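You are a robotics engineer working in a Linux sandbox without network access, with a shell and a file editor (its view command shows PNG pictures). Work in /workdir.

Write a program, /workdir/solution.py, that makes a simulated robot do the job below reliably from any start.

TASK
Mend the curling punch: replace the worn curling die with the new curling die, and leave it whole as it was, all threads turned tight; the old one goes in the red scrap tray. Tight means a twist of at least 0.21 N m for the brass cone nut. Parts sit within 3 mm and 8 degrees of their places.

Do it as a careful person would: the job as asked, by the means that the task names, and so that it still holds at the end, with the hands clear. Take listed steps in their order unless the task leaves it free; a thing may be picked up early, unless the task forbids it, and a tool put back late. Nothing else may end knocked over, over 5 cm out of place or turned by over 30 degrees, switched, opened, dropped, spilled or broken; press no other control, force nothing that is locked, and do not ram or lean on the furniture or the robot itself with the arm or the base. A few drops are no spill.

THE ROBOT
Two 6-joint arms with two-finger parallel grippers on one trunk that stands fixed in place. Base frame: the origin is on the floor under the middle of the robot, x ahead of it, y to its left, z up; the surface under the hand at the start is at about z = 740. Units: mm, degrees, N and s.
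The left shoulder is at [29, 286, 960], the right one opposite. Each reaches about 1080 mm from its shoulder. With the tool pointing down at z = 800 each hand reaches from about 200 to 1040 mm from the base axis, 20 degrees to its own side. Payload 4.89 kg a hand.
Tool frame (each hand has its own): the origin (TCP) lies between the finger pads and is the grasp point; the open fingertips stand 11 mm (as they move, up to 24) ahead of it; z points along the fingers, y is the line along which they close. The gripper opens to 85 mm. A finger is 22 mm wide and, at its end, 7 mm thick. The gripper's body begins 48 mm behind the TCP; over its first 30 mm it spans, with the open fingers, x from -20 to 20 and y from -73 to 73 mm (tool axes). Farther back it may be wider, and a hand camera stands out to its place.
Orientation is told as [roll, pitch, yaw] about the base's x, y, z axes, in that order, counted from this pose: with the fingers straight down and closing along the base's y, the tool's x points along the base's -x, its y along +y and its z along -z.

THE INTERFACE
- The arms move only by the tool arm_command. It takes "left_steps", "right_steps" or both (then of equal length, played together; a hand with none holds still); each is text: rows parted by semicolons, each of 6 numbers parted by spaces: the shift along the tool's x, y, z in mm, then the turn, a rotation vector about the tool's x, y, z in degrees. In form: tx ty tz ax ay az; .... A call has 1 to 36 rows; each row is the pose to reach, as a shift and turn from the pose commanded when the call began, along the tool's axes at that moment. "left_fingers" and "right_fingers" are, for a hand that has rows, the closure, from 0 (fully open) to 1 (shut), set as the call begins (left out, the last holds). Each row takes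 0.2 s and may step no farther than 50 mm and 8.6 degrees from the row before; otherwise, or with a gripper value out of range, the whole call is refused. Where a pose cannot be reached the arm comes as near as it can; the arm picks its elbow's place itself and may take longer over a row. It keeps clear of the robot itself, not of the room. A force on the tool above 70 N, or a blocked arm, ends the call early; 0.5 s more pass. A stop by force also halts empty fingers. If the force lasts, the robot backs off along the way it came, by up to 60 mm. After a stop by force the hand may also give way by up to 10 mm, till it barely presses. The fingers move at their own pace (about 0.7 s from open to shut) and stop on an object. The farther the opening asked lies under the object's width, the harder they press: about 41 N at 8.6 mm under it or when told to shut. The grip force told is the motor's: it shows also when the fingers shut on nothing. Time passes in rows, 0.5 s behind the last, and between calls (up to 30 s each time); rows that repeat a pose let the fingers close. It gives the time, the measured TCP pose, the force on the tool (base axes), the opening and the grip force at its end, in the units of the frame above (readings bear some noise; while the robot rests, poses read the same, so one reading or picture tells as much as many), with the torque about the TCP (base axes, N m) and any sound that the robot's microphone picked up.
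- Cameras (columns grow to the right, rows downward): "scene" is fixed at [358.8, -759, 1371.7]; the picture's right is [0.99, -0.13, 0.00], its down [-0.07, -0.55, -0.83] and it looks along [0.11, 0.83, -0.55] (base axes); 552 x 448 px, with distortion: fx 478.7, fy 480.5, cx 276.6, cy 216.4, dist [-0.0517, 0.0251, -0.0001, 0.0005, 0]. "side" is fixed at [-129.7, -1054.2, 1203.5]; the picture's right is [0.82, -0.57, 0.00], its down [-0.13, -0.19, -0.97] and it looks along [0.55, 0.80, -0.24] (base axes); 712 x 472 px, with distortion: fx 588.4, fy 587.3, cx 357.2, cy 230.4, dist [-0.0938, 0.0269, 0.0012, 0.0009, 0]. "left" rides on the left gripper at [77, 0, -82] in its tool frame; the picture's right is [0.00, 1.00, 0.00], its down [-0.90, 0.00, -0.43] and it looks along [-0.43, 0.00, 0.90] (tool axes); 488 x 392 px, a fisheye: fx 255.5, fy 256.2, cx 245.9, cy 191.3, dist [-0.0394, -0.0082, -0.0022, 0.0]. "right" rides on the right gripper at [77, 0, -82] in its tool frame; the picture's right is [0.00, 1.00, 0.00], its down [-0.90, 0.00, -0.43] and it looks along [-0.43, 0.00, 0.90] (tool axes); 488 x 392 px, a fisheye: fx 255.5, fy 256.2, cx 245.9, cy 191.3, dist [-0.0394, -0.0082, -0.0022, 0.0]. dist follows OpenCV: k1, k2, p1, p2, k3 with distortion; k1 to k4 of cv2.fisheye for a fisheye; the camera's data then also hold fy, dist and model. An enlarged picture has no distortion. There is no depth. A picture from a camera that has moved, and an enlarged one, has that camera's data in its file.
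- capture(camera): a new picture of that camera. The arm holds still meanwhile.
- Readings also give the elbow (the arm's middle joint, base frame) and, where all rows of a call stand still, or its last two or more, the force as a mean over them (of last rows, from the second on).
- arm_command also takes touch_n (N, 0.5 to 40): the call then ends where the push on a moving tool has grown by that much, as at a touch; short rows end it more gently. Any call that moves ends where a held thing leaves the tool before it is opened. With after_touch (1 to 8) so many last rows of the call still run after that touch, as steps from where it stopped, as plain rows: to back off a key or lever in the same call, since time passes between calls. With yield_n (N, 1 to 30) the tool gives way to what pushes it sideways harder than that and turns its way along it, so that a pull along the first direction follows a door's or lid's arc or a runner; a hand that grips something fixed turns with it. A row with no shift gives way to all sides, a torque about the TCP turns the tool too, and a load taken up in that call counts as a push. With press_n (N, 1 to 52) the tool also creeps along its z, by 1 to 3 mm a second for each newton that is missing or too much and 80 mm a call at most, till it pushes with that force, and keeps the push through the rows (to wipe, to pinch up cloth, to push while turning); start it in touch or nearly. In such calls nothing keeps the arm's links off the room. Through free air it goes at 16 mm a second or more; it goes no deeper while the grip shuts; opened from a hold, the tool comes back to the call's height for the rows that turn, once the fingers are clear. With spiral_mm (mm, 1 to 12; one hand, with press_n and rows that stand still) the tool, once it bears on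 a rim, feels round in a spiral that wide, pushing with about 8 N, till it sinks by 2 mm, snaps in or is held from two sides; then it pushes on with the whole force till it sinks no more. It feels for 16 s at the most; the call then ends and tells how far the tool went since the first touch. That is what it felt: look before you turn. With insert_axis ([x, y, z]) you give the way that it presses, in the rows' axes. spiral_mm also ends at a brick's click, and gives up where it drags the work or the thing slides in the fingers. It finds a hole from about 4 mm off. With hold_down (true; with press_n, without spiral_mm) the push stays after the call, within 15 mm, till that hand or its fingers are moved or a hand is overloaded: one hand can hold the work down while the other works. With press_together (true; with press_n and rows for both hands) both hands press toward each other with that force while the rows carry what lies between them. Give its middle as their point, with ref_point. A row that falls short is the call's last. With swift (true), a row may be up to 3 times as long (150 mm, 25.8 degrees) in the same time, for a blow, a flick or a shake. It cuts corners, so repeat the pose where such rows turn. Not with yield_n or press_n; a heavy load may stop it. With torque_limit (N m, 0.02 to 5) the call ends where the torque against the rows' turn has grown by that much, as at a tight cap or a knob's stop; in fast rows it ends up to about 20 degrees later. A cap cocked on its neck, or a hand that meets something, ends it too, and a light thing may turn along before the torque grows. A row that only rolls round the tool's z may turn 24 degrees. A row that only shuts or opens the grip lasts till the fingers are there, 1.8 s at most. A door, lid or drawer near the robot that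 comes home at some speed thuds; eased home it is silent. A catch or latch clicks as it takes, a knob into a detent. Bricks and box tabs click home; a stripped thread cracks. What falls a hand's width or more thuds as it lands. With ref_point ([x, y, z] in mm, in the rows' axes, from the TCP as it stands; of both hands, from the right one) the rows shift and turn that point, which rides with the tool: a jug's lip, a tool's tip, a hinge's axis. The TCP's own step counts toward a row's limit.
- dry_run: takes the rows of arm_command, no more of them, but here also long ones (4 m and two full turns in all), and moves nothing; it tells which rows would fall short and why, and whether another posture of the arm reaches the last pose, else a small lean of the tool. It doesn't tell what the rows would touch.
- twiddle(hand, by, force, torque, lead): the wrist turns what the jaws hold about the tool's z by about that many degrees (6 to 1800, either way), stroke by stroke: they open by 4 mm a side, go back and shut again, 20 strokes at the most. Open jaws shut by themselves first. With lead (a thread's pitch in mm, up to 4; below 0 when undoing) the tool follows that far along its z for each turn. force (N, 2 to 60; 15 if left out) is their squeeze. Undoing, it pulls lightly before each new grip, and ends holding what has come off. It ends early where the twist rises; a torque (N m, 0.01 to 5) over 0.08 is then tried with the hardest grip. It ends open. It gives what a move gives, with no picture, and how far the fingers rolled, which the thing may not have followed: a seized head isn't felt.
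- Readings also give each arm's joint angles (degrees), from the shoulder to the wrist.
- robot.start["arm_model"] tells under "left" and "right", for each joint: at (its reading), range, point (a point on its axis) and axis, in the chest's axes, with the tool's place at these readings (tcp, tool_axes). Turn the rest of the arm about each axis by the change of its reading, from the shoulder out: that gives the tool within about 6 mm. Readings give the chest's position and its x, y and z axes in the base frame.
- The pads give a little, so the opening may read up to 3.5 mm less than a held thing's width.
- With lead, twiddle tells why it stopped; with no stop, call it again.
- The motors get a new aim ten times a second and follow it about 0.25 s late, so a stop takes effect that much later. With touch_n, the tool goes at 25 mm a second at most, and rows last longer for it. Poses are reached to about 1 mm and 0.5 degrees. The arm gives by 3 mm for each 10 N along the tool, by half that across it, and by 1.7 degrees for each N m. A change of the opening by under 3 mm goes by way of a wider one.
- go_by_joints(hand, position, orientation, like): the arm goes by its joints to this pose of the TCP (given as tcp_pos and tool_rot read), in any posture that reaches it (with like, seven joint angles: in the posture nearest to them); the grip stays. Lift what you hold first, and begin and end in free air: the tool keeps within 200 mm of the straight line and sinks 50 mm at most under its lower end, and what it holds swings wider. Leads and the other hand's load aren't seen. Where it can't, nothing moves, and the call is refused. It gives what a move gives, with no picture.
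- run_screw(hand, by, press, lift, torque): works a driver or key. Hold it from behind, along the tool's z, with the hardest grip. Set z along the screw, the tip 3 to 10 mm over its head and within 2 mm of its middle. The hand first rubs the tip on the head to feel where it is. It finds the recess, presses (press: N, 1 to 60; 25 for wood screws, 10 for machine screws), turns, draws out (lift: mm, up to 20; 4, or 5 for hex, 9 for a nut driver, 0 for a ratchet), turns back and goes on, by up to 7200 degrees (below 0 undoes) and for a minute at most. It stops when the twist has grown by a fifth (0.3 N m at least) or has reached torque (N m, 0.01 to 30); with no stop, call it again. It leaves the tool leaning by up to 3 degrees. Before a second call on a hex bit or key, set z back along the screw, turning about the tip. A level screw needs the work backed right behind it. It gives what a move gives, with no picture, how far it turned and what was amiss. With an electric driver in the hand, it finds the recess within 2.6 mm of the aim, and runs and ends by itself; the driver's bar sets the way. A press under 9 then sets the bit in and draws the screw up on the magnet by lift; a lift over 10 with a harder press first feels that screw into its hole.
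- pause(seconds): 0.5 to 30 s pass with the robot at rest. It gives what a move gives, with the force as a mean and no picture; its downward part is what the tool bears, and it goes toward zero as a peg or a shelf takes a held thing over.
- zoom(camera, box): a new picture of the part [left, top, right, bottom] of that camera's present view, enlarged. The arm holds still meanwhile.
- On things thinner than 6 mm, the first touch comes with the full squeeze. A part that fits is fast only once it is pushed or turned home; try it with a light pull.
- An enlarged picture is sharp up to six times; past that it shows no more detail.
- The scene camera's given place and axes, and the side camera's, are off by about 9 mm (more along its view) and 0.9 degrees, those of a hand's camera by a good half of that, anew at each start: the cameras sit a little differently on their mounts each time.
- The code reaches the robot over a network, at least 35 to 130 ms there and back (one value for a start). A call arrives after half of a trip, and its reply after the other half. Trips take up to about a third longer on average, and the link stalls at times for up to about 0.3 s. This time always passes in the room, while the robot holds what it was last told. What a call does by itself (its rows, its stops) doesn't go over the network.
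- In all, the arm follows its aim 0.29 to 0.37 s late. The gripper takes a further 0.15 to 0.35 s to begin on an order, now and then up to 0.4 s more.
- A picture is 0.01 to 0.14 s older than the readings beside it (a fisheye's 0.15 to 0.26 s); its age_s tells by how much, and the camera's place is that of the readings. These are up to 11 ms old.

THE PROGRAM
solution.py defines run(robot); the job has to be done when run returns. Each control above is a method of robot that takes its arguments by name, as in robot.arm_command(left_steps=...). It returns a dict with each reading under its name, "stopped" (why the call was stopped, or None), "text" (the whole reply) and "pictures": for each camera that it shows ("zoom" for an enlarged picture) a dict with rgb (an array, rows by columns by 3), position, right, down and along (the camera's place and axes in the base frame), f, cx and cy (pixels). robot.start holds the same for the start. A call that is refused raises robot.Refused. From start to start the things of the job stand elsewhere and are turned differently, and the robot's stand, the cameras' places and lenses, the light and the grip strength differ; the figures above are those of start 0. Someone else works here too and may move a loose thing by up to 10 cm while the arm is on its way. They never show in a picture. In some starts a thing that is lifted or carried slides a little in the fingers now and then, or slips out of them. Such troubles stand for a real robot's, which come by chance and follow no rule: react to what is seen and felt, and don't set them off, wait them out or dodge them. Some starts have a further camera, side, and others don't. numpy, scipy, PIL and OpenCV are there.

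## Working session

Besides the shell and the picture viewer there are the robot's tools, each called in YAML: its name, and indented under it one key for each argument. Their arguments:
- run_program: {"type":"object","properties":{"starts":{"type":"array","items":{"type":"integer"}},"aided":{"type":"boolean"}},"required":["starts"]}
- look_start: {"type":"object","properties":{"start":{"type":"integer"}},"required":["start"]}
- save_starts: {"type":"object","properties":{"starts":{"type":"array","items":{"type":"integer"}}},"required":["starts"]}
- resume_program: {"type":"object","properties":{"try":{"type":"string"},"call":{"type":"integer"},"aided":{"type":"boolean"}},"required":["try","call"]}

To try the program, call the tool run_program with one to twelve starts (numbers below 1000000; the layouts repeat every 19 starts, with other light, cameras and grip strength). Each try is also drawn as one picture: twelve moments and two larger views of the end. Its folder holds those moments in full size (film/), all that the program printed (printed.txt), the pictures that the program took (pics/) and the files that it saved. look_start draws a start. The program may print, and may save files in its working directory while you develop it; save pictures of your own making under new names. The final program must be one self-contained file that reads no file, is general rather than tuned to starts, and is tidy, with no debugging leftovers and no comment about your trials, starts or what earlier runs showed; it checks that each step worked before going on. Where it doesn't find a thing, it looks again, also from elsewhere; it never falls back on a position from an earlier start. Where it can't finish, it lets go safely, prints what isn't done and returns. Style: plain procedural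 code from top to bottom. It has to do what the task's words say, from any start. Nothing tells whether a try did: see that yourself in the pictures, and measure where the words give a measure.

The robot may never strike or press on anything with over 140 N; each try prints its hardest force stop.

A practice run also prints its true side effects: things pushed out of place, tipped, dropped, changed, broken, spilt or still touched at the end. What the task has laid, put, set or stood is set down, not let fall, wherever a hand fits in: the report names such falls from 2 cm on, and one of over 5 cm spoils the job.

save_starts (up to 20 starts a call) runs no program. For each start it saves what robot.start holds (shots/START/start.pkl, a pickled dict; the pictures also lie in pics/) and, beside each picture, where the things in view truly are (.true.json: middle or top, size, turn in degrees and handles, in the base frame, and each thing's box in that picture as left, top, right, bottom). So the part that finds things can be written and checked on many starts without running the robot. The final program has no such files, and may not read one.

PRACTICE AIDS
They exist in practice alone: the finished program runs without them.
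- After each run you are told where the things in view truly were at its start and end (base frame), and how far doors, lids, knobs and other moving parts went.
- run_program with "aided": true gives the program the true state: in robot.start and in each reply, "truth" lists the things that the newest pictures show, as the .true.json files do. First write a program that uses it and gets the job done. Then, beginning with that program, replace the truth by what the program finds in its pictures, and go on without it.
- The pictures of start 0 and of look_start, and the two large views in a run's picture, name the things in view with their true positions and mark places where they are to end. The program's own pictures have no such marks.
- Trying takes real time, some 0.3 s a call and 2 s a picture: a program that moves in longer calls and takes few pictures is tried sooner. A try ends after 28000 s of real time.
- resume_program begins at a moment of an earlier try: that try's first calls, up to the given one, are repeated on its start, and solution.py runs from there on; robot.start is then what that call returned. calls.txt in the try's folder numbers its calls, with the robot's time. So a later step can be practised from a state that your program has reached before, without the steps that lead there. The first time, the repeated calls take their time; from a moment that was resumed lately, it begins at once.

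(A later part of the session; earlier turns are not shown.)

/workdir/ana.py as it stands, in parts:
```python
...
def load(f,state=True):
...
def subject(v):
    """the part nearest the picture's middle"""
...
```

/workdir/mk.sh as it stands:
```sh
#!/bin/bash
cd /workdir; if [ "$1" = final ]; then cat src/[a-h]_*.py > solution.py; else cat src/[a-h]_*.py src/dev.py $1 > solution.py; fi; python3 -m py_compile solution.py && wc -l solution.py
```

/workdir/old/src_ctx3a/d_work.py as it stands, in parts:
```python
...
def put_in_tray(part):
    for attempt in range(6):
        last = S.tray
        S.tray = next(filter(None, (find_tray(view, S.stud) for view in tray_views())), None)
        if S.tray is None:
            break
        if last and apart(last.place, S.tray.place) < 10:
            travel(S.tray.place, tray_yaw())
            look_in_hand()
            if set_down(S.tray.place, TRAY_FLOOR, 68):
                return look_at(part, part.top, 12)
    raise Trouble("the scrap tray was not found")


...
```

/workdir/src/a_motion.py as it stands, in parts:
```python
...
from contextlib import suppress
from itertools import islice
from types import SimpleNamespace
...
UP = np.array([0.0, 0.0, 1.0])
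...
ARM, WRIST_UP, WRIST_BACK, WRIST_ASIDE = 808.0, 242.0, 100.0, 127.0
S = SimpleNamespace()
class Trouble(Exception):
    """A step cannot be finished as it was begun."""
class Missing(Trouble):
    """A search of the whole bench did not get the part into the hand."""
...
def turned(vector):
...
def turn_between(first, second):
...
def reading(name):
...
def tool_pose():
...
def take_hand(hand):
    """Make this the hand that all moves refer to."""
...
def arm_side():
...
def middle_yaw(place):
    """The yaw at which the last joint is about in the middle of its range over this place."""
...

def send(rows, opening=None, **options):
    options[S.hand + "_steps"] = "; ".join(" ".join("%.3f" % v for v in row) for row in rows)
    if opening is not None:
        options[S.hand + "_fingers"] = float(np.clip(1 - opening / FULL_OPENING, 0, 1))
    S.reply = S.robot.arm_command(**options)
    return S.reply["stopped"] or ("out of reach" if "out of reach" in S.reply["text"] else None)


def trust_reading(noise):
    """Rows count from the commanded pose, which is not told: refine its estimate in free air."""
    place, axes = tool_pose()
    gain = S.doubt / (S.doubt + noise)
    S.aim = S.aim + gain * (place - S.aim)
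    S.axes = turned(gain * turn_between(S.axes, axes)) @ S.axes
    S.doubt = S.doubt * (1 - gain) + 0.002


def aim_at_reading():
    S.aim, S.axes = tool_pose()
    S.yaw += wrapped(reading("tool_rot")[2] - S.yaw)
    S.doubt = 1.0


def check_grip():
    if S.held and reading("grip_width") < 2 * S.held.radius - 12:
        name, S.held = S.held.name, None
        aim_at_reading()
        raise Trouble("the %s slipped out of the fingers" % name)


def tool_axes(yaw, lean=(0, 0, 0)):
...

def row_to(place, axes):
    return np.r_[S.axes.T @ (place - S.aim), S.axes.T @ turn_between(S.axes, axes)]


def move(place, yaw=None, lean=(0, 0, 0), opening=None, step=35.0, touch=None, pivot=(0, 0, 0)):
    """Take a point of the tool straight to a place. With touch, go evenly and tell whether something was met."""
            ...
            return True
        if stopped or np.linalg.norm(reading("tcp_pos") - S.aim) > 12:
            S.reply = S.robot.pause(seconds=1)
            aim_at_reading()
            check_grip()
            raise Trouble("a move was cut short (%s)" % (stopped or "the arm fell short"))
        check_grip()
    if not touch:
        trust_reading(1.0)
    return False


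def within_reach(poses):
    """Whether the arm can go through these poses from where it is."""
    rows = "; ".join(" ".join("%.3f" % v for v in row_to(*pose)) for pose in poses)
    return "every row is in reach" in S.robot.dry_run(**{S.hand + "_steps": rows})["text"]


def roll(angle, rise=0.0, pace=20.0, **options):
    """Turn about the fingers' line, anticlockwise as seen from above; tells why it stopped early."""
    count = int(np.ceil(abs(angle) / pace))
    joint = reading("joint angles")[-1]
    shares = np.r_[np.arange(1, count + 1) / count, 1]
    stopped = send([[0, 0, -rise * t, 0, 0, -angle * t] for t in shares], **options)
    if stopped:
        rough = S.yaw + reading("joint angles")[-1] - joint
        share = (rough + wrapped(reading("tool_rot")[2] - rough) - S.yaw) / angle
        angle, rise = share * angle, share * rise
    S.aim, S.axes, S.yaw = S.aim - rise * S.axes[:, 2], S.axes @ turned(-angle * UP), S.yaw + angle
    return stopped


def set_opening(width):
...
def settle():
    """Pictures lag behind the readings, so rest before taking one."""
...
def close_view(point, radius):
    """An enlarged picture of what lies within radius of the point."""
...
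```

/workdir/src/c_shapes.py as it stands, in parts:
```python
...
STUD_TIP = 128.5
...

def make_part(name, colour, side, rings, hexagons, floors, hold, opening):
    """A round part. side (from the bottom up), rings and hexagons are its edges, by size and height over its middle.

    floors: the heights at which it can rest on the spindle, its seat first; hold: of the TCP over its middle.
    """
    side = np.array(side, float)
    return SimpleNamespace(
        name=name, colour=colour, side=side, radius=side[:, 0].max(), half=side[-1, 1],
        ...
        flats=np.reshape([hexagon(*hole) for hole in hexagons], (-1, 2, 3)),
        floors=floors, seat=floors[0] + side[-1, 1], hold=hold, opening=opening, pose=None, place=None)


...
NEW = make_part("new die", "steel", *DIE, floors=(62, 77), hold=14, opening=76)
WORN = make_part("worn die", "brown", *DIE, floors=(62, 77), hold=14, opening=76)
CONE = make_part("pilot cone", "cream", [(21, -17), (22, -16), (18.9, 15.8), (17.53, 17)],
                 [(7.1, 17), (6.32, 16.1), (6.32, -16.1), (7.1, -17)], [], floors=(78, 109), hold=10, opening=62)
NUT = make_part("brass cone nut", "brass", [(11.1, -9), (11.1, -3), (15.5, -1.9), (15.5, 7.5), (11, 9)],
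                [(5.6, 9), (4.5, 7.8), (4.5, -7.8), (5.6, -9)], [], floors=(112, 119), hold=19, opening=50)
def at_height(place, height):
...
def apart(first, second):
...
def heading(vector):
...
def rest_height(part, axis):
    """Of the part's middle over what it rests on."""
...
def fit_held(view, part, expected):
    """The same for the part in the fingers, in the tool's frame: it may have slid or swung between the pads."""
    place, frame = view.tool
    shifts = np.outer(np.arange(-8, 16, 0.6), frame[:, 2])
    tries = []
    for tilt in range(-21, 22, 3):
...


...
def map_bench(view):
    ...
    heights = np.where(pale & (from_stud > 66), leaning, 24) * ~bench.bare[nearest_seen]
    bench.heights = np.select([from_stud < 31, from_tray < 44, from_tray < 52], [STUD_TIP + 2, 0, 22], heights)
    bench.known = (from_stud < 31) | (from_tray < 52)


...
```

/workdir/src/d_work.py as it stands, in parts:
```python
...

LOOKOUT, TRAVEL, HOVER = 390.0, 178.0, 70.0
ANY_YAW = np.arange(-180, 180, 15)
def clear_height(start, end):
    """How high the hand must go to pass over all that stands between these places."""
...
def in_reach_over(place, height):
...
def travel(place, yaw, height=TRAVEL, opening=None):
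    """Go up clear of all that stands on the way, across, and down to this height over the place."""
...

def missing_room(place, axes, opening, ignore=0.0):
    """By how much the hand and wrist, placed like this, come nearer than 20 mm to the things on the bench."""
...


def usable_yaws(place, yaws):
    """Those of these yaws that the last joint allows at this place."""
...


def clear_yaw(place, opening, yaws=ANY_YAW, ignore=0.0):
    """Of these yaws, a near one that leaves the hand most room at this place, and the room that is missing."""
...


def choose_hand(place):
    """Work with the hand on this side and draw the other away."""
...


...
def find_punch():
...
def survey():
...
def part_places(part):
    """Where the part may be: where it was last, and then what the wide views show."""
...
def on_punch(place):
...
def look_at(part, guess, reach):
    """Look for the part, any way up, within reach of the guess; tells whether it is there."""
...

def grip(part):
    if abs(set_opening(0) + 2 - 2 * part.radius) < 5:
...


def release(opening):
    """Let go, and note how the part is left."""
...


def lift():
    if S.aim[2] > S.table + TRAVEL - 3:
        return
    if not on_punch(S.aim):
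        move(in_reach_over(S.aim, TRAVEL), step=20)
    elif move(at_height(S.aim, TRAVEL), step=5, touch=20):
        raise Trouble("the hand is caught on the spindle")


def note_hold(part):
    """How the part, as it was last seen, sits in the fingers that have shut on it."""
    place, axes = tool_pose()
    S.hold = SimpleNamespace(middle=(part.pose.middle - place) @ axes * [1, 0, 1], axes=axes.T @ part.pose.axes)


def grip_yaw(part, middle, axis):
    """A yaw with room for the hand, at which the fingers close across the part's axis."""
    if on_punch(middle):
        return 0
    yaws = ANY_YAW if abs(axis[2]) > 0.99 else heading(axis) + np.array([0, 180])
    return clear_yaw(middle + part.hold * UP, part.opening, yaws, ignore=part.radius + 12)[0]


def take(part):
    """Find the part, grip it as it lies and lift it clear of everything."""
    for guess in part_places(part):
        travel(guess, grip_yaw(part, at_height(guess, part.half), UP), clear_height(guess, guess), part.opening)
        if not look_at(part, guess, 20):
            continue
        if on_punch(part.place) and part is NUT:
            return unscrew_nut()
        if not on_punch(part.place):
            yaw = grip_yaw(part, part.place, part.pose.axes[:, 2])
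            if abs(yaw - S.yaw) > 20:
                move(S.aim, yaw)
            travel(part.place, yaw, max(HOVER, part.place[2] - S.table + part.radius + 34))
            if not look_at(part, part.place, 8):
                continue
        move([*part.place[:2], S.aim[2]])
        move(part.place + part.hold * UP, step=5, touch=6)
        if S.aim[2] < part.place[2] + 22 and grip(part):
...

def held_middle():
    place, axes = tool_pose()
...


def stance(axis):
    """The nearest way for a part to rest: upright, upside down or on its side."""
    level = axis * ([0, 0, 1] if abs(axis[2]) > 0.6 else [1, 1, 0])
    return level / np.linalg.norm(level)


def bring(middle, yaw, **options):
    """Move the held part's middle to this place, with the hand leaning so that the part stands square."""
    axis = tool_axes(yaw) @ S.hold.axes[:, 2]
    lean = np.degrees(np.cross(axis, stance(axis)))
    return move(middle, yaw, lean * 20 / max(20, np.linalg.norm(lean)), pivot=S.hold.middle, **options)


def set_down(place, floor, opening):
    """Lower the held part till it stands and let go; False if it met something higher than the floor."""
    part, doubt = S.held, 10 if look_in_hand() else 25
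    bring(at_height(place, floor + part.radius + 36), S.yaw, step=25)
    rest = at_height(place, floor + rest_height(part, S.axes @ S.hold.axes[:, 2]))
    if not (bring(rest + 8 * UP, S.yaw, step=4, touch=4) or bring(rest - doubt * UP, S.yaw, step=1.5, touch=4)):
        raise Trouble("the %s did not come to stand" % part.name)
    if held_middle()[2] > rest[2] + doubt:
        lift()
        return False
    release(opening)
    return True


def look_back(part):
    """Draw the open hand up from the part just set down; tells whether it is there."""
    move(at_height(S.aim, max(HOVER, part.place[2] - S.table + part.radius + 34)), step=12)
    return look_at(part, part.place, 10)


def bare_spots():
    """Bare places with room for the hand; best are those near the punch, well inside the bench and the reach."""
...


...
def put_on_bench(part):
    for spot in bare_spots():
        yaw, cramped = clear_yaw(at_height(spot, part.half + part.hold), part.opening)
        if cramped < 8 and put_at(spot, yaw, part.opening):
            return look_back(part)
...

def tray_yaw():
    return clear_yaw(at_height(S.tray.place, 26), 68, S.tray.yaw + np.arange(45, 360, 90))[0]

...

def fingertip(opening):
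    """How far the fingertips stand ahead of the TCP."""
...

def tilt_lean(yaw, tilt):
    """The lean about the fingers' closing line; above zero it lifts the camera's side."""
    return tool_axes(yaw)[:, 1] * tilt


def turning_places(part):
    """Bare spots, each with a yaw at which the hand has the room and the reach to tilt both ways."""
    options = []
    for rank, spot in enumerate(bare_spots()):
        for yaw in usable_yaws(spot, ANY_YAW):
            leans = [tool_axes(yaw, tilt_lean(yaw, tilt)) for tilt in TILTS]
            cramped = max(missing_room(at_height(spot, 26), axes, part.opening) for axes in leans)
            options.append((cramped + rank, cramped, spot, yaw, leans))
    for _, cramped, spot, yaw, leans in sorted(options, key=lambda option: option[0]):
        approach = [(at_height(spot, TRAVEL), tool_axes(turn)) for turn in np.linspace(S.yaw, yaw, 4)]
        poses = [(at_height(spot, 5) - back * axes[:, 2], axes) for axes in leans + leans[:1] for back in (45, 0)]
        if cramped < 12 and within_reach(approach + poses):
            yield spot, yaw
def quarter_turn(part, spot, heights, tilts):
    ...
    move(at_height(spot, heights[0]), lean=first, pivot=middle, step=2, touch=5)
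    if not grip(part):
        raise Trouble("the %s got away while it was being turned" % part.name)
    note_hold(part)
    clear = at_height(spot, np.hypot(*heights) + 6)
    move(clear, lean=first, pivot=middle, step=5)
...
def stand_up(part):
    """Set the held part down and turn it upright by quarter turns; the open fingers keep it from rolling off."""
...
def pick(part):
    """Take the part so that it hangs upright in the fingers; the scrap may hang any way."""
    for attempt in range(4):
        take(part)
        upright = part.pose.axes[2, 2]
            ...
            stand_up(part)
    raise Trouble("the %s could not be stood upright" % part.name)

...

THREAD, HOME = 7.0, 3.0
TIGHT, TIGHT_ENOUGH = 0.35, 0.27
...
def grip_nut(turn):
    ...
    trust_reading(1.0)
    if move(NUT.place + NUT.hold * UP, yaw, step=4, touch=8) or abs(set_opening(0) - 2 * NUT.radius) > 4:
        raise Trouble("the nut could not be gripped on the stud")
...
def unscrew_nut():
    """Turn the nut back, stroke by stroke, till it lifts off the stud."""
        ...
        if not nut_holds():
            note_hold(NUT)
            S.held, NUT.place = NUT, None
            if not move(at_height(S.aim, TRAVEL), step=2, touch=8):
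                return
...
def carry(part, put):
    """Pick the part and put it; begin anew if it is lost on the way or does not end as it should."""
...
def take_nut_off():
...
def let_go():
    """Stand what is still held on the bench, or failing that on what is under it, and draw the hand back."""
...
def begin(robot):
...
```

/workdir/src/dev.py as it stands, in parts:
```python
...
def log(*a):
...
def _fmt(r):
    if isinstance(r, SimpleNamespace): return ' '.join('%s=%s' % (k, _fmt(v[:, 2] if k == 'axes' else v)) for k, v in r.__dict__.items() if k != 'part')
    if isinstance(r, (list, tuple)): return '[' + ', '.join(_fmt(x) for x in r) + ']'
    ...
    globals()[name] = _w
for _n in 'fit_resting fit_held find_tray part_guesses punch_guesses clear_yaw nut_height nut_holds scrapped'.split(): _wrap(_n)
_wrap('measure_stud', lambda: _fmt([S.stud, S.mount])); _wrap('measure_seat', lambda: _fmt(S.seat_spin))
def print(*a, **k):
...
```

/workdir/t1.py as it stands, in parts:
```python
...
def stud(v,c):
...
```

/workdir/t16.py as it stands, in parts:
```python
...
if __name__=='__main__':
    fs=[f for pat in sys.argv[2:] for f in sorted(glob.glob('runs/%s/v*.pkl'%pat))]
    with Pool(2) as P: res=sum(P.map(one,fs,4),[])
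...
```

View /workdir/pics/m.png

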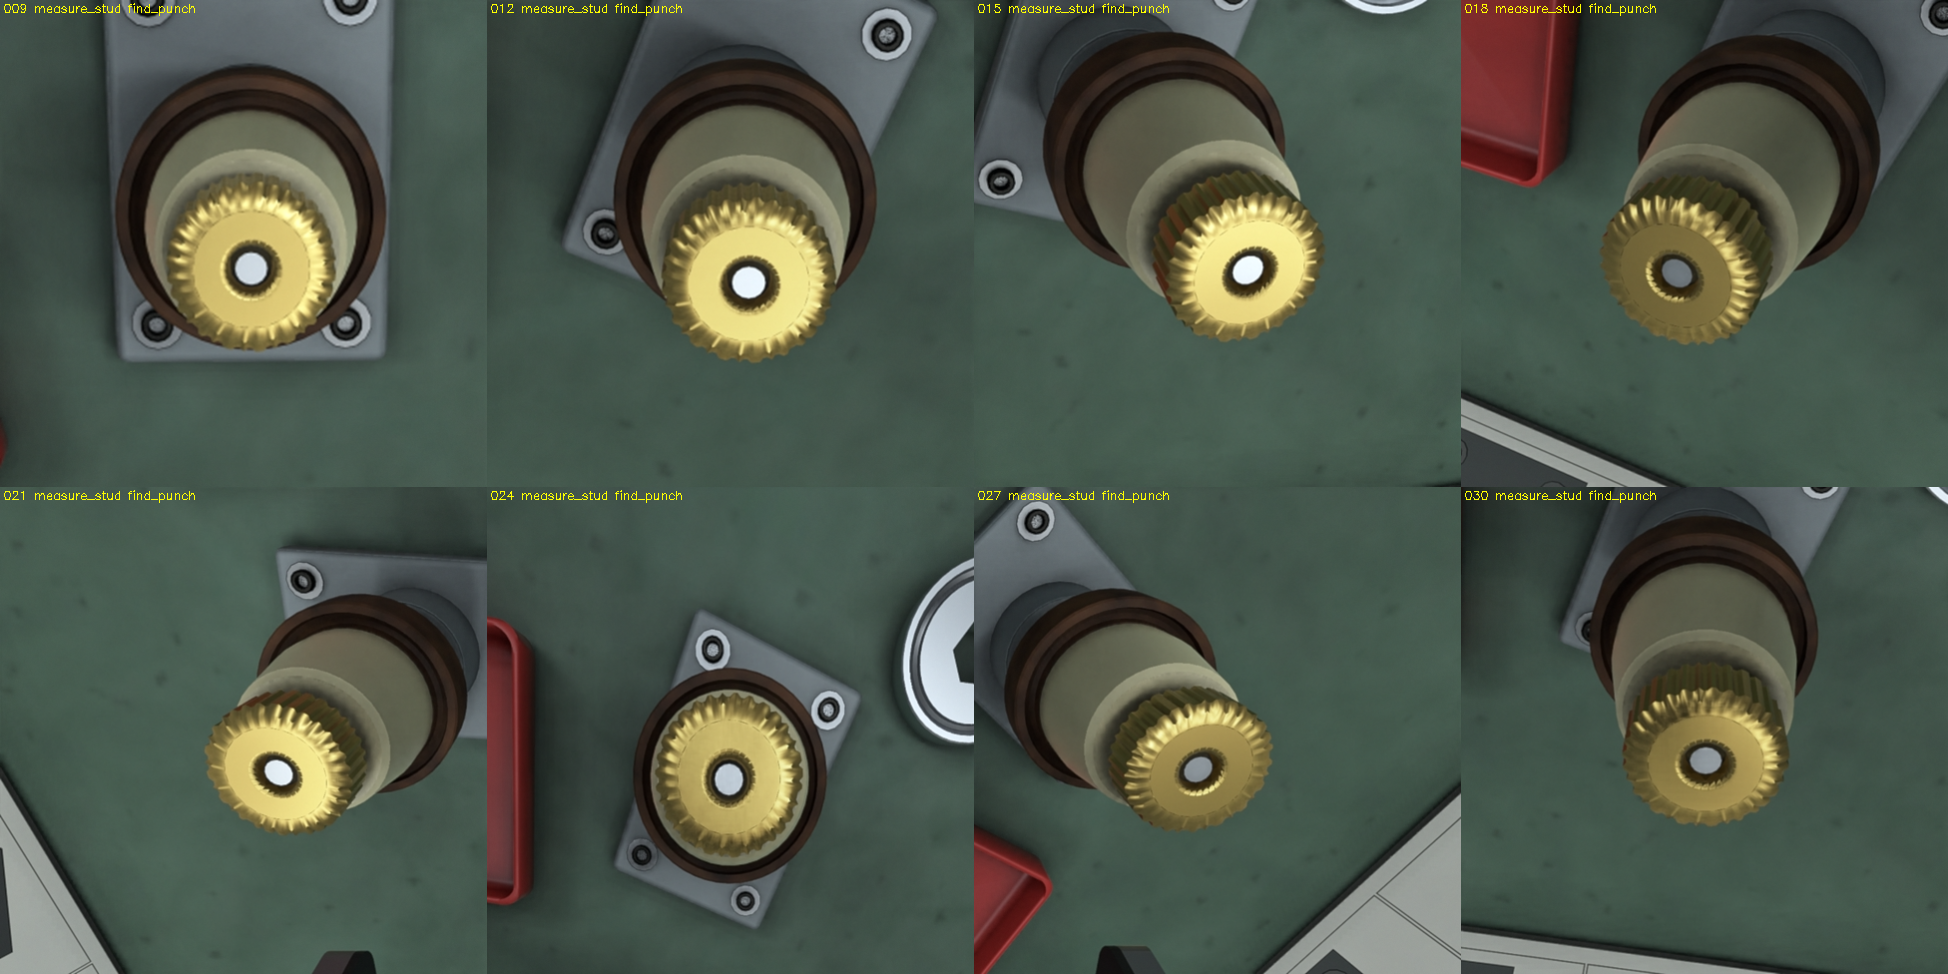

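```bash
cd /workdir && python3 - <<'E'
import re
def sub(f, old, new):
    s=open(f).read(); assert s.count(old)==1,(f,old,s.count(old)); open(f,'w').write(s.replace(old,new))
def cut(f, start, end, new):
    s=open(f).read(); i=s.index(start); j=s.index(end,i); open(f,'w').write(s[:i]+new+s[j:])
A,C,D='src/a_motion.py','src/c_shapes.py','src/d_work.py'
cut(A,'def trust_reading','def aim_at_reading','''def trust_reading():
    """Rows count from the commanded pose, which is not told: refine its estimate in free air."""
    place, axes = tool_pose()
    shift, turn = place - S.aim, turn_between(S.axes, axes)
    if np.linalg.norm(shift) > 2.5 or np.linalg.norm(turn) > 1:
        S.doubt = max(S.doubt, 2.0)
    gain = S.doubt / (S.doubt + 1)
    S.aim, S.axes = S.aim + gain * shift, turned(gain * turn) @ S.axes
    S.doubt = S.doubt * (1 - gain) + 0.002


''')
sub(A,'trust_reading(1.0)','trust_reading()'); sub(D,'trust_reading(1.0)','trust_reading()')
sub(A,'< 2 * S.held.radius - 12','< S.width - 12')
sub(A,'''def row_to(''','''def tilt_lean(yaw, tilt):
    """The lean about the fingers' closing line; above zero it lifts the camera's side."""
    return tool_axes(yaw)[:, 1] * tilt


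def fingertip(opening):
    """How far the fingertips stand ahead of the TCP."""
    return np.sqrt(57.15 ** 2 - (opening / 2 - 4.9) ** 2) - 32


def row_to(''')
cut(D,'def fingertip','def turning_places','')
cut(A,'def within_reach','def roll','''def within_reach(place, yaw, poses):
    """Whether the arm can get to this yaw over the place, and from there through these poses."""
    approach = [(place, tool_axes(turn)) for turn in np.linspace(S.yaw, yaw, 4)]
    rows = as_text([row_to(*pose) for pose in approach + poses])
    return "every row is in reach" in S.robot.dry_run(**{S.hand + "_steps": rows})["text"]


''')
sub(A,'''def send(rows, opening=None, **options):
    options[S.hand + "_steps"] = "; ".join(" ".join("%.3f" % v for v in row) for row in rows)
''','''def as_text(rows):
    return "; ".join(" ".join("%.3f" % value for value in row) for row in rows)


def send(rows, opening=None, **options):
    options[S.hand + "_steps"] = as_text(rows)
''')
sub(D,'''        approach = [(at_height(spot, TRAVEL), tool_axes(turn)) for turn in np.linspace(S.yaw, yaw, 4)]
''','')
sub(D,'cramped < 12 and within_reach(approach + poses)','cramped < 8 and within_reach(at_height(spot, TRAVEL), yaw, poses)')
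sub(D,'options.append((cramped + rank,','options.append((2 * cramped + rank,')
sub(D,'if cramped < 8 and put_at','if cramped < 4 and put_at')
# parts
sub(C,'floors, hold, opening):','floors):')
sub(C,'its seat first; hold: of the TCP over its middle.','its seat first.')
sub(C,'hold=hold, opening=opening, pose','opening=2 * side[:, 0].max() + 18, pose')
s=open(C).read(); s=re.sub(r', hold=\d+, opening=\d+\)',')',s); open(C,'w').write(s)
sub(C,'''    shifts = np.outer(np.arange(-8, 16, 0.6), frame[:, 2])
''','''    slide = fingertip(2 * part.radius) + rest_height(part, expected.axes[:, 2]) - expected.middle[2]
    shifts = np.outer(np.arange(-8, max(slide, 4), 0.6), frame[:, 2])
''')
sub(C,'''    bench.heights = np.select([from_stud < 31, from_tray < 44, from_tray < 52], [STUD_TIP + 2, 0, 22], heights)
''','''    bench.heights = np.select([from_stud < 17, from_stud < 24, from_stud < 31, from_tray < 44, from_tray < 52],
                              [STUD_TIP + 2, 114, 80, 0, 22], heights)
''')
sub(D,'390.0, 178.0, 70.0','390.0, 190.0, 70.0')
cut(D,'def missing_room','def usable_yaws','''def hand_points(*corners):
    return [[x * ahead, y * side, z] for ahead in (-1, 0, 1) for side in (-1, 1) for x, y, z in corners]


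def crowding(place, axes, opening, ignore=0.0):
    """How cramped the hand and wrist are among the things on the bench: 0 with 20 mm to spare, 20 with none."""
    tips = hand_points((11, opening / 2 + 7, 22))
    body = hand_points((13, opening / 2 + 22, -8), (20, 73, -35), (20, 50, -35), (20, 16, -48), (27, 27, -78),
                       (38, 8, -78), (38, 38, -130)) + [[x, y, -62] for x in (55, 80, 100) for y in (-22, 0, 22)]
    wrist = place - WRIST_UP * axes[:, 2]
    aside = turned(middle_yaw(wrist) * UP)[:, 1]
    back = np.cross(aside, axes[:, 2])
    back = WRIST_BACK * back / np.linalg.norm(back)
    joints = wrist + np.array([0 * back, back, back + arm_side() * WRIST_ASIDE * aside])
    heights, distance, total = S.bench.heights, apart(S.bench.points, place), 0.0
    near = (heights > 0) & (distance < 160) & (S.bench.known | (distance > ignore))
    for points, radius, cells, weight in ((place + tips @ axes.T, 0, near, 0.3), (place + body @ axes.T, 0, near, 1),
                                          (joints, 58, heights > 60, 1)):
        gaps = apart(points[:, None], S.bench.points[cells]) - radius
        gap = gaps[S.table + heights[cells] + 6 > points[:, 2:] - radius].min(initial=20)
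        total += weight * (20 - gap) ** 2 / 20
    return total


''')
s=open(D).read(); s=s.replace('missing_room(','crowding('); open(D,'w').write(s)
cut(D,'def clear_yaw','def choose_hand','''def stance(axis):
    """The nearest way for a part to rest: upright, upside down or on its side."""
    level = axis * ([0, 0, 1] if abs(axis[2]) > 0.6 else [1, 1, 0])
    return level / np.linalg.norm(level)


def square_lean(yaw):
    """The lean of the hand, within bounds, that makes the held part stand square."""
    axis = tool_axes(yaw) @ S.hold.axes[:, 2] if S.held else UP
    lean = np.degrees(np.cross(axis, stance(axis)))
    return lean * 20 / max(20, np.linalg.norm(lean))


def clear_yaw(place, opening, yaws=ANY_YAW, ignore=0.0):
    """Of these yaws, a near one that leaves the hand most room low over this place, and how cramped it is."""
    options = [(yaw, crowding(at_height(place, 24), tool_axes(yaw, square_lean(yaw)), opening, ignore))
               for yaw in usable_yaws(place, yaws)]
    return min(options, key=lambda option: 40 * option[1] + abs(option[0] - S.yaw))


''')
cut(D,'def grip(part)','def release','''def note_hold(part):
    """The fingers have shut on the part as it was last seen, and have turned it square to their pads."""
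    place, axes = tool_pose()
    turn = axes.T @ part.pose.axes
    square = turn[:, 2] * ([0, 1, 0] if abs(turn[1, 2]) > 0.7 else [1, 0, 1])
    turn = turned(np.degrees(np.cross(turn[:, 2], square / np.linalg.norm(square)))) @ turn
    S.hold = SimpleNamespace(middle=(part.pose.middle - place) @ axes * [1, 0, 1], axes=turn)
    S.held, S.width, part.place = part, float(reading("grip_width")), None


def grip(part, width):
    """Shut the fingers; tells whether they have the part, which is at least this wide between them."""
    if width - 7 < set_opening(0) < 2 * part.radius + 3:
        note_hold(part)
    return S.held is not None


''')
cut(D,'def lift','def held_middle','''def lift():
    """Raise the hand as it leans; on the spindle, with a feel for anything that sticks."""
    lean = turn_between(tool_axes(S.yaw), S.axes)
    if S.aim[2] > S.table + TRAVEL - 3:
        return
    if not on_punch(S.aim):
        move(in_reach_over(S.aim, TRAVEL), lean=lean, step=20)
    elif move(at_height(S.aim, TRAVEL), lean=lean, step=5, touch=20):
        raise Trouble("the hand is caught on the spindle")


def grip_place(part, way):
    """Where the TCP takes the part, so that the shut fingertips just clear what the part rests on."""
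    along = tool_axes(way.yaw, way.lean)[:, 2]
    back = fingertip(way.width) + 2.5 - rest_height(part, part.pose.axes[:, 2])
    return part.place - back * along + 11 * np.hypot(*along[:2]) * UP


def choose_grip(part, failed):
    """The plainest grip within reach that has room: across the part or end to end, straight down or tilted."""
    axis, ways = part.pose.axes[:, 2], []
    if on_punch(part.place):
        return SimpleNamespace(yaw=S.yaw, lean=np.zeros(3), width=2 * part.radius)
    across = ANY_YAW if abs(axis[2]) > 0.99 else heading(axis) + np.array([0, 180])
    kinds = [(across, 2 * part.radius, 0), (across + 90, 2 * part.half, 7)]
    for (yaws, width, cost), tilt in product(kinds[:1 if abs(axis[2]) > 0.6 else 2], (0, 12, -12, 24, -24, 35, -35)):
        for yaw in usable_yaws(part.place, yaws):
            way = SimpleNamespace(yaw=yaw, lean=tilt_lean(yaw, tilt), width=width)
            way.pose = grip_place(part, way), tool_axes(yaw, way.lean)
            repeats = sum(np.linalg.norm(turn_between(way.pose[1], old.pose[1])) < 20 for old in failed)
            way.cost = (crowding(*way.pose, part.opening, ignore=part.radius + 12) + cost + abs(tilt) / 5
                        + abs(yaw - S.yaw) / 60 + 8 * repeats)
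            ways.append(way)
    for way in sorted(ways, key=lambda way: way.cost):
        if way.cost < 40 and within_reach(S.aim, way.yaw, [(way.pose[0] + 60 * UP, way.pose[1]), way.pose]):
            return way
    return None


def hover_height(part):
    return max(HOVER, part.place[2] - S.table + part.radius + 34)


def reach_for(part, way):
    """Come down with a feel for anything in the way, look once more from near by, and grip."""
    move([*grip_place(part, way)[:2], S.aim[2]], way.yaw, way.lean)
    if not on_punch(part.place):
        if move(at_height(S.aim, hover_height(part)), lean=way.lean, step=5, touch=8):
            return False
        if not look_at(part, part.place, 8):
            return False
        move([*grip_place(part, way)[:2], S.aim[2]], lean=way.lean)
    place = grip_place(part, way)
    move(place, lean=way.lean, step=5, touch=6)
    return S.aim[2] < place[2] + 9 and grip(part, way.width)


def take(part):
    """Find the part, grip it as it lies and lift it clear of everything."""
    failed = []
    for guess in part_places(part):
        yaw = 0 if on_punch(guess) else clear_yaw(guess, part.opening, ignore=part.radius + 12)[0]
        travel(guess, yaw, clear_height(guess, guess), part.opening)
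        if not look_at(part, guess, 20):
            continue
        if on_punch(part.place) and part is NUT:
            return unscrew_nut()
        way = choose_grip(part, failed)
        if way is None:
            continue
        if reach_for(part, way):
            return lift()
        failed.append(way)
        set_opening(part.opening)
        lift()
    raise Missing("the %s was not found or could not be gripped" % part.name)


def look_in_hand():
    """See how the part sits in the fingers, for it may have slid; tells whether that could be made out."""
    settle()
    check_grip()
    part, least = S.held, 0.36 if S.held is NUT else 0.48
    pose = fit_held(close_view(held_middle(), np.hypot(part.radius, part.half) + 16), part, S.hold)
    if pose.match > least:
        S.hold = pose
    return pose.match > least


''')
cut(D,'def stance(axis):\n    """The nearest way for a part to rest: upright, upside down or on its side."""\n    level = axis * ([0, 0, 1] if abs(axis[2]) > 0.6 else [1, 1, 0])\n    return level / np.linalg.norm(level)\n\n\ndef bring','def bare_spots','''def bring(middle, yaw, **options):
    """Move the held part's middle to this place, with the part standing square."""
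    return move(middle, yaw, square_lean(yaw), pivot=S.hold.middle, **options)


def set_down(place, floor, opening):
    """Lower the held part till it stands and let go; False if it is seen to stand on something higher."""
    part = S.held
    look_in_hand()
    bring(at_height(place, floor + part.radius + 36), S.yaw, step=25)
    rest = at_height(place, floor + rest_height(part, S.axes @ S.hold.axes[:, 2]))
    if not (bring(rest + 8 * UP, S.yaw, step=4, touch=4) or bring(rest - 15 * UP, S.yaw, step=1.5, touch=4)):
        raise Trouble("the %s did not come to stand" % part.name)
    if held_middle()[2] > rest[2] + 10 and look_in_hand() and held_middle()[2] > rest[2] + 10:
        lift()
        return False
    release(opening)
    return True


def look_back(part):
    """Draw the open hand up from the part just set down; tells whether it is there."""
    move(at_height(S.aim, hover_height(part)), step=12)
    return look_at(part, part.place, 10)


''')
sub(D,'clear_yaw(at_height(spot, part.half + part.hold), part.opening)','clear_yaw(spot, part.opening)')
sub(D,'clear_yaw(at_height(S.tray.place, 26), 68,','clear_yaw(S.tray.place, 68,')
sub(D,'''    if not grip(part):
        raise Trouble("the %s got away while it was being turned" % part.name)
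    note_hold(part)
''','''    if not grip(part, 2 * part.radius):
        raise Trouble("the %s got away while it was being turned" % part.name)
''')
cut(D,'''    for attempt in range(4):
        take(part)''','    raise Trouble("the %s could not be stood','''    for attempt in range(6):
        take(part)
        _, sideways, downward = S.hold.axes[:, 2]
        if downward < -0.96 or part is WORN:
            return
        if downward < -0.6 or abs(sideways) > 0.7:
            put_on_bench(part)
        else:
            stand_up(part)
''')
sub(D,'NUT.place + NUT.hold * UP','NUT.place + NUT_HOLD * UP')
sub(D,'THREAD, HOME = 7.0, 3.0','THREAD, HOME, NUT_HOLD = 7.0, 3.0, 19.0')
sub(D,'''            note_hold(NUT)
            S.held, NUT.place = NUT, None
''','''            note_hold(NUT)
''')
sub(A,'from itertools import islice','from itertools import islice, product')
sub('src/dev.py','nut_holds scrapped','nut_holds scrapped choose_grip')
sub('src/dev.py',"if k != 'part')","if k not in ('part', 'pose'))")
E
grep -n "\.hold\b" src/d_work.py | grep -v "S\.hold"; ./mk.sh
```

```text
1400 solution.py
```

```bash
cd /workdir && sed -i 's/    if not on_punch(S.aim):\n        move(in_reach/XX/' src/d_work.py && python3 - <<'E'
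f='src/d_work.py'; s=open(f).read()
s=s.replace('''    if not on_punch(S.aim):
        move(in_reach_over(S.aim, TRAVEL), lean''','''    if apart(S.aim, S.stud) > 25:
        move(in_reach_over(S.aim, TRAVEL), lean''')
open(f,'w').write(s)
E
cat > t19.py <<'E'
# held fits against the truth, from the hold that the program expected
from ana import *
from collections import defaultdict
res=defaultdict(list)
for pat in sys.argv[1:]:
  for f in sorted(glob.glob('runs/%s/v*.pkl'%pat)):
    d=pickle.load(open(f,'rb'))
    if 'look_in_hand' not in d['who'] or not d.get('state') or not d['truth']: continue
    v=load(f); p,t=subject(v)
    if p is None: continue
    c=np.array(t['centre']); exp=S.hold
    t0=time.time(); r=fit_held(v,p,exp); dt=time.time()-t0
    e=(v.tool[0]+v.tool[1]@r.middle-c)@v.tool[1]; ax=(v.tool[1]@r.axes)[:,2]
    tilt=np.degrees(np.arccos(ax[2])); slide=((c-v.tool[0])@v.tool[1])[2]-exp.middle[2]
    row=[*e,tilt-t['tilt'],r.match,dt]; res[p.name].append(row)
    if abs(row[3])>3 or np.abs(e).max()>1.8 or abs(slide)>4 or r.match<0.5: print(f,p.name,'tilt %.0f slide %.1f'%(t['tilt'],slide),np.array(row))
for k,a in sorted(res.items()):
    a=np.array(a); print(k,len(a),'\n  mean',a.mean(0),'sd',a.std(0),'\n  min',a.min(0),'max',a.max(0))
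E
python3 t19.py '01[678]_*' '021_*'
```

```text
runs/016_start23/v244.pkl brass cone nut tilt 0 slide 0.4 [ 1.96 -0.44 -2.    1.61  0.62  1.62]
runs/016_start23/v324.pkl brass cone nut tilt 1 slide 0.4 [ 1.51  0.15 -1.81  0.5   0.8   1.06]
runs/016_start25/v672.pkl new die tilt 145 slide -0.5 [   0.86    0.01    2.62 -142.04    0.2     1.13]
runs/016_start25/v676.pkl new die tilt 145 slide -0.5 [   0.68    0.13    2.55 -142.94    0.21    1.11]
runs/016_start25/v680.pkl new die tilt 145 slide -0.5 [   0.82    0.12    2.4  -142.69    0.19    1.18]
runs/016_start25/v684.pkl new die tilt 145 slide -0.5 [   0.74    0.12    2.73 -142.33    0.21    1.19]
runs/016_start25/v688.pkl new die tilt 145 slide -0.3 [   0.66    0.08    2.64 -143.61    0.21    1.17]
runs/016_start25/v692.pkl new die tilt 145 slide -0.3 [   0.67    0.05    2.65 -143.44    0.21    1.12]
runs/016_start25/v696.pkl new die tilt 145 slide -0.3 [   0.98   -0.02    2.17 -143.17    0.2     1.12]
runs/017_start19/v211.pkl new die tilt 0 slide 9.7 [ 0.41 -0.13  0.47  0.43  0.71  1.05]
runs/017_start19/v231.pkl new die tilt 0 slide 9.9 [-0.53 -0.09  2.62  1.92  0.58  1.08]
runs/017_start19/v235.pkl new die tilt 0 slide 9.7 [-0.22  0.06  0.48  0.48  0.71  1.09]
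runs/018_start31/v331.pkl new die tilt 1 slide 5.4 [-0.21 -0.07  0.34  0.3   0.65  1.09]
runs/018_start31/v544.pkl new die tilt 0 slide 5.3 [-0.55 -0.47  0.95  0.26  0.76  1.2 ]
runs/018_start33/v235.pkl brass cone nut tilt 0 slide -0.2 [ 1.88 -0.53 -1.11  1.2   0.61  0.89]
runs/018_start38/v225.pkl brass cone nut tilt 0 slide 0.4 [ 1.26  0.64 -1.91  0.29  0.58  1.62]
runs/021_start31/v124.pkl pilot cone tilt 2 slide 24.1 [ 0.43  0.36  0.13 -0.85  0.65  2.3 ]
runs/021_start34/v101.pkl brass cone nut tilt 0 slide -0.5 [ 1.36 -0.17 -1.8   1.72  0.68  1.96]
runs/021_start34/v222.pkl brass cone nut tilt 0 slide 0.4 [ 1.46 -0.16 -1.7   1.32  0.49  1.8 ]
brass cone nut 61 
  mean [ 0.61  0.   -0.73  0.74  0.63  1.31] sd [0.68 0.38 0.76 0.62 0.07 0.39] 
  min [-0.71 -0.86 -2.   -0.84  0.49  0.78] max [1.96 0.87 0.94 1.81 0.8  2.01]
new die 83 
  mean [ -0.1   -0.05   0.59 -11.95   0.69   1.26] sd [ 0.41  0.33  0.77 39.74  0.17  0.35] 
  min [  -0.87   -0.76   -1.   -143.61    0.19    0.91] max [0.98 0.71 2.73 2.17 0.92 2.21]
pilot cone 58 
  mean [-0.07  0.05  0.07  0.24  0.73  1.75] sd [0.3  0.33 0.46 0.34 0.06 0.45] 
  min [-0.74 -0.59 -0.64 -0.85  0.62  1.2 ] max [0.55 0.83 1.39 1.05 0.86 2.59]
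worn die 19 
  mean [-0.36 -0.09  0.28  0.21  0.85  1.66] sd [0.33 0.42 0.46 0.25 0.02 0.4 ] 
  min [-0.96 -0.71 -0.5  -0.47  0.81  1.07] max [0.37 0.5  1.01 0.45 0.88 2.17]
```

```bash
cd /workdir && cat src/x_twist.py src/x_reach.py; grep -n "measure_stud" runs/021_start31/log.txt | tail -1; sed -n '128,133p' runs/021_start31/calls.txt | cut -c1-150
```

```text
def _loose(tag):
    nut_height(); grip_nut(-75); ts = []
    for k in range(22):
        roll(3); ts.append(reading('ft_torque')[2])
    print(tag, 'grip', reading('gripper_force'), ' '.join('%.2f' % t for t in ts)); nut_height()
    grip_nut(-150); roll(300, rise=300 / 360); nut_height()
def _run(robot):
    begin(robot); find_punch()
    _loose('FACTORY')
    for k in range(2):
        for stroke in range(4):
            grip_nut(150)
            if roll(-300, rise=-300 / 360, torque_limit=0.12) and nut_height() < HOME and tighten_nut(): break
        print('twist', S.twist)
        _loose('OURS')

import re as _re
def _run(robot):
    begin(robot); take_hand('right'); move(in_reach_over(S.aim, LOOKOUT)); move(at_height([450, -520], LOOKOUT), 0)
    take_hand('left'); move(in_reach_over(S.aim, LOOKOUT)); move(at_height([420, 150], 260), 0, opening=76)
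    out = {}
    for x in (180, 210, 240, 270, 300, 330, 360):
        for y in (-200, -100, 0, 100, 200, 270, 340, 410, 480):
            mid = middle_yaw([x, y]); res = ''
            for t in range(-150, 151, 30):
                poses = [(at_height([x, y], 178), tool_axes(u)) for u in np.linspace(0, mid + t, 4)[1:]] + [(at_height([x, y], 22), tool_axes(mid + t))]
                rows = "; ".join(" ".join("%.3f" % v for v in row_to(*pose)) for pose in poses)
                txt = S.robot._r.dry_run(left_steps=rows)['text']
                res += '.' if 'every row is in reach' in txt else 'B' if 'body' in txt else 'J' if 'joint' in txt else 'x'
                out[x, y, t] = txt
            _bi.print(x, y, 'mid %4d' % mid, res, file=S.robot.f, flush=True)
    _pk.dump(out, open('reach.pkl', 'wb'))
    print(S.robot.start['arm_model']['left']['point'])
24:   >> measure_stud True [[485.12, -89.94, 868.73], [0.32, -5.29, -3.98, 0.21, -0.17, 0.33]]
128 227.3 s pause
129 229.0 s arm_command
130 230.7 s arm_command
131 233.1 s arm_command
132 235.3 s arm_command
133 236.4 s pause
```

```bash
cd /workdir && cat > src/x_resume.py <<'E'

def _run(robot):
    begin(robot)
    robot.start = _pk.load(open('/workdir/runs/021_start31/start.pkl', 'rb'))
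    take_hand('right')
    S.stud, S.mount = np.array([485.12, -89.94, 868.73]), np.array([0.32, -5.29, -3.98, 0.21, -0.17, 0.33])
    S.table = S.stud[2] - STUD_TIP
    NUT.place = np.array([496.8, 45.9, 749.]); WORN.place = S.stud
    for step in [take_cone_off, scrap_worn_die, fit_new_die, fit_cone, fit_and_tighten_nut, check_scrap_tray]: step()
    print('done', S.twist)
E
cat > src/x_near.py <<'E'

def _drop(part, rng):
    survey(); pick(part)
    for k in range(40):
        ang = rng.uniform(-180, 180); d = part.radius + rng.uniform(34, 50)
        spot = at_height(S.stud + turned(ang * UP) @ [d, 0, 0], 30 + part.radius)
        yaw = usable_yaws(spot, [ang, ang + 180]); yaw = yaw[rng.integers(len(yaw))]
        tilt = max((-35, 50), key=lambda t: -tool_axes(yaw, tilt_lean(yaw, t))[:, 2] @ (spot - S.stud) * 1.0)
        lean = tilt_lean(yaw, tilt); axes = tool_axes(yaw, lean)
        if crowding(spot, axes, part.opening) < 8 and within_reach(at_height(spot, TRAVEL), yaw, [(spot, axes)]): break
    travel(spot, yaw); move(S.aim, yaw, lean); move(spot, yaw, lean, step=5, touch=6)
    release(part.opening); lift(); part.place = None
    log('DROPPED', part.name, d, ang, tilt)
def _run(robot):
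    begin(robot); rng = np.random.default_rng(int(abs(robot.start['left_tcp_pos'][0] * 10)))
    find_punch(); take_nut_off()
    for part in (NUT, CONE, NUT, CONE, NEW):
        try:
            _drop(part, rng); carry(part, put_on_bench); print('recovered', part.name)
        except Trouble as t: print('FAILED', part.name, t); let_go()
E
./mk.sh src/x_resume.py
```

```text
1410 solution.py
```

resume_program:
  try: "021_start31"
  call: 130
  aided: true

```text
start 31: the program ran to its end; ended at 746 s after 76 calls; force stops 3, the hardest at 103 N; side effects: none; picture: runs/022_start31/film.png
truly, at the start (base frame, mm): new curling die middle [408.0, -23.0, 748.0], turned -43.0 degrees; nylon pilot cone middle [485.0, -90.0, 835.0], turned -90.0 degrees; brass cone nut middle [485.0, -90.0, 861.0], turned -90.0 degrees; worn curling die middle [485.0, -90.0, 810.0], turned -90.0 degrees; red scrap tray top [528.0, -214.0, 744.0], turned -76.0 degrees; brass ejector middle [579.0, 295.0, 774.0], turned -90.0 degrees; brass ejector middle [637.0, 295.0, 774.0], turned -90.0 degrees; curling punch leaflet middle [756.0, 25.0, 873.0], turned -77.0 degrees; brass ejector middle [695.0, 295.0, 774.0], turned -90.0 degrees; brass ejector middle [753.0, 295.0, 774.0], turned -90.0 degrees; nylon cup mould middle [595.0, 378.0, 764.0], turned -90.0 degrees; five-cup stack middle [700.0, -480.0, 773.0], turned -140.0 degrees; brass ejector middle [811.0, 295.0, 774.0], turned -90.0 degrees; nylon cup mould middle [692.0, 378.0, 764.0], turned -90.0 degrees; five-cup stack middle [670.0, -575.0, 773.0], turned -70.0 degrees; red scrap tray middle [528.0, -214.0, 751.0], turned -76.0 degrees
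truly, at the end (base frame, mm): new curling die middle [408.0, -23.0, 748.0], turned -43.0 degrees; nylon pilot cone middle [485.0, -89.0, 835.0], turned -84.0 degrees; brass cone nut middle [497.0, 46.0, 749.0], turned 154.0 degrees; worn curling die middle [485.0, -90.0, 810.0], turned -90.0 degrees; red scrap tray top [528.0, -214.0, 744.0], turned -76.0 degrees; red scrap tray middle [528.0, -214.0, 751.0], turned -76.0 degrees; five-cup stack middle [700.0, -480.0, 773.0], turned -140.0 degrees; curling punch leaflet middle [756.0, 25.0, 873.0], turned -77.0 degrees; five-cup stack middle [805.0, -470.0, 773.0], turned -90.0 degrees; five-cup stack middle [670.0, -575.0, 773.0], turned -70.0 degrees; nylon cup mould middle [595.0, 475.0, 764.0], turned -90.0 degrees; five-cup stack middle [775.0, -565.0, 773.0], turned -15.0 degrees; nylon cup mould middle [595.0, 378.0, 764.0], turned -90.0 degrees; brass ejector middle [579.0, 295.0, 774.0], turned -90.0 degrees; nylon cup mould middle [692.0, 475.0, 764.0], turned -90.0 degrees; brass ejector middle [637.0, 295.0, 774.0], turned -90.0 degrees
Traceback (most recent call last):
  File "solution.py", line 1398, in run
    try: _run(_Proxy(robot))
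         ~~~~^^^^^^^^^^^^^^^
  File "solution.py", line 1409, in _run
    for step in [take_cone_off, scrap_worn_die, fit_new_die, fit_cone, fit_and_tighten_nut, check_scrap_tray]: step()
                                                                                                               ~~~~^^
  File "solution.py", line 1276, in take_cone_off
    carry(CONE, put_on_bench)
    ~~~~~^^^^^^^^^^^^^^^^^^^^
  File "solution.py", line 1254, in carry
    pick(part)
    ~~~~^^^^^^
  File "solution.py", line 1101, in pick
    take(part)
    ~~~~^^^^^^
  File "solution.py", line 949, in take
    raise Missing("the %s was not found or could not be gripped" % part.name)
<run_path>.Missing: the pilot cone was not found or could not be gripped
robot time 746.0 real 928
```

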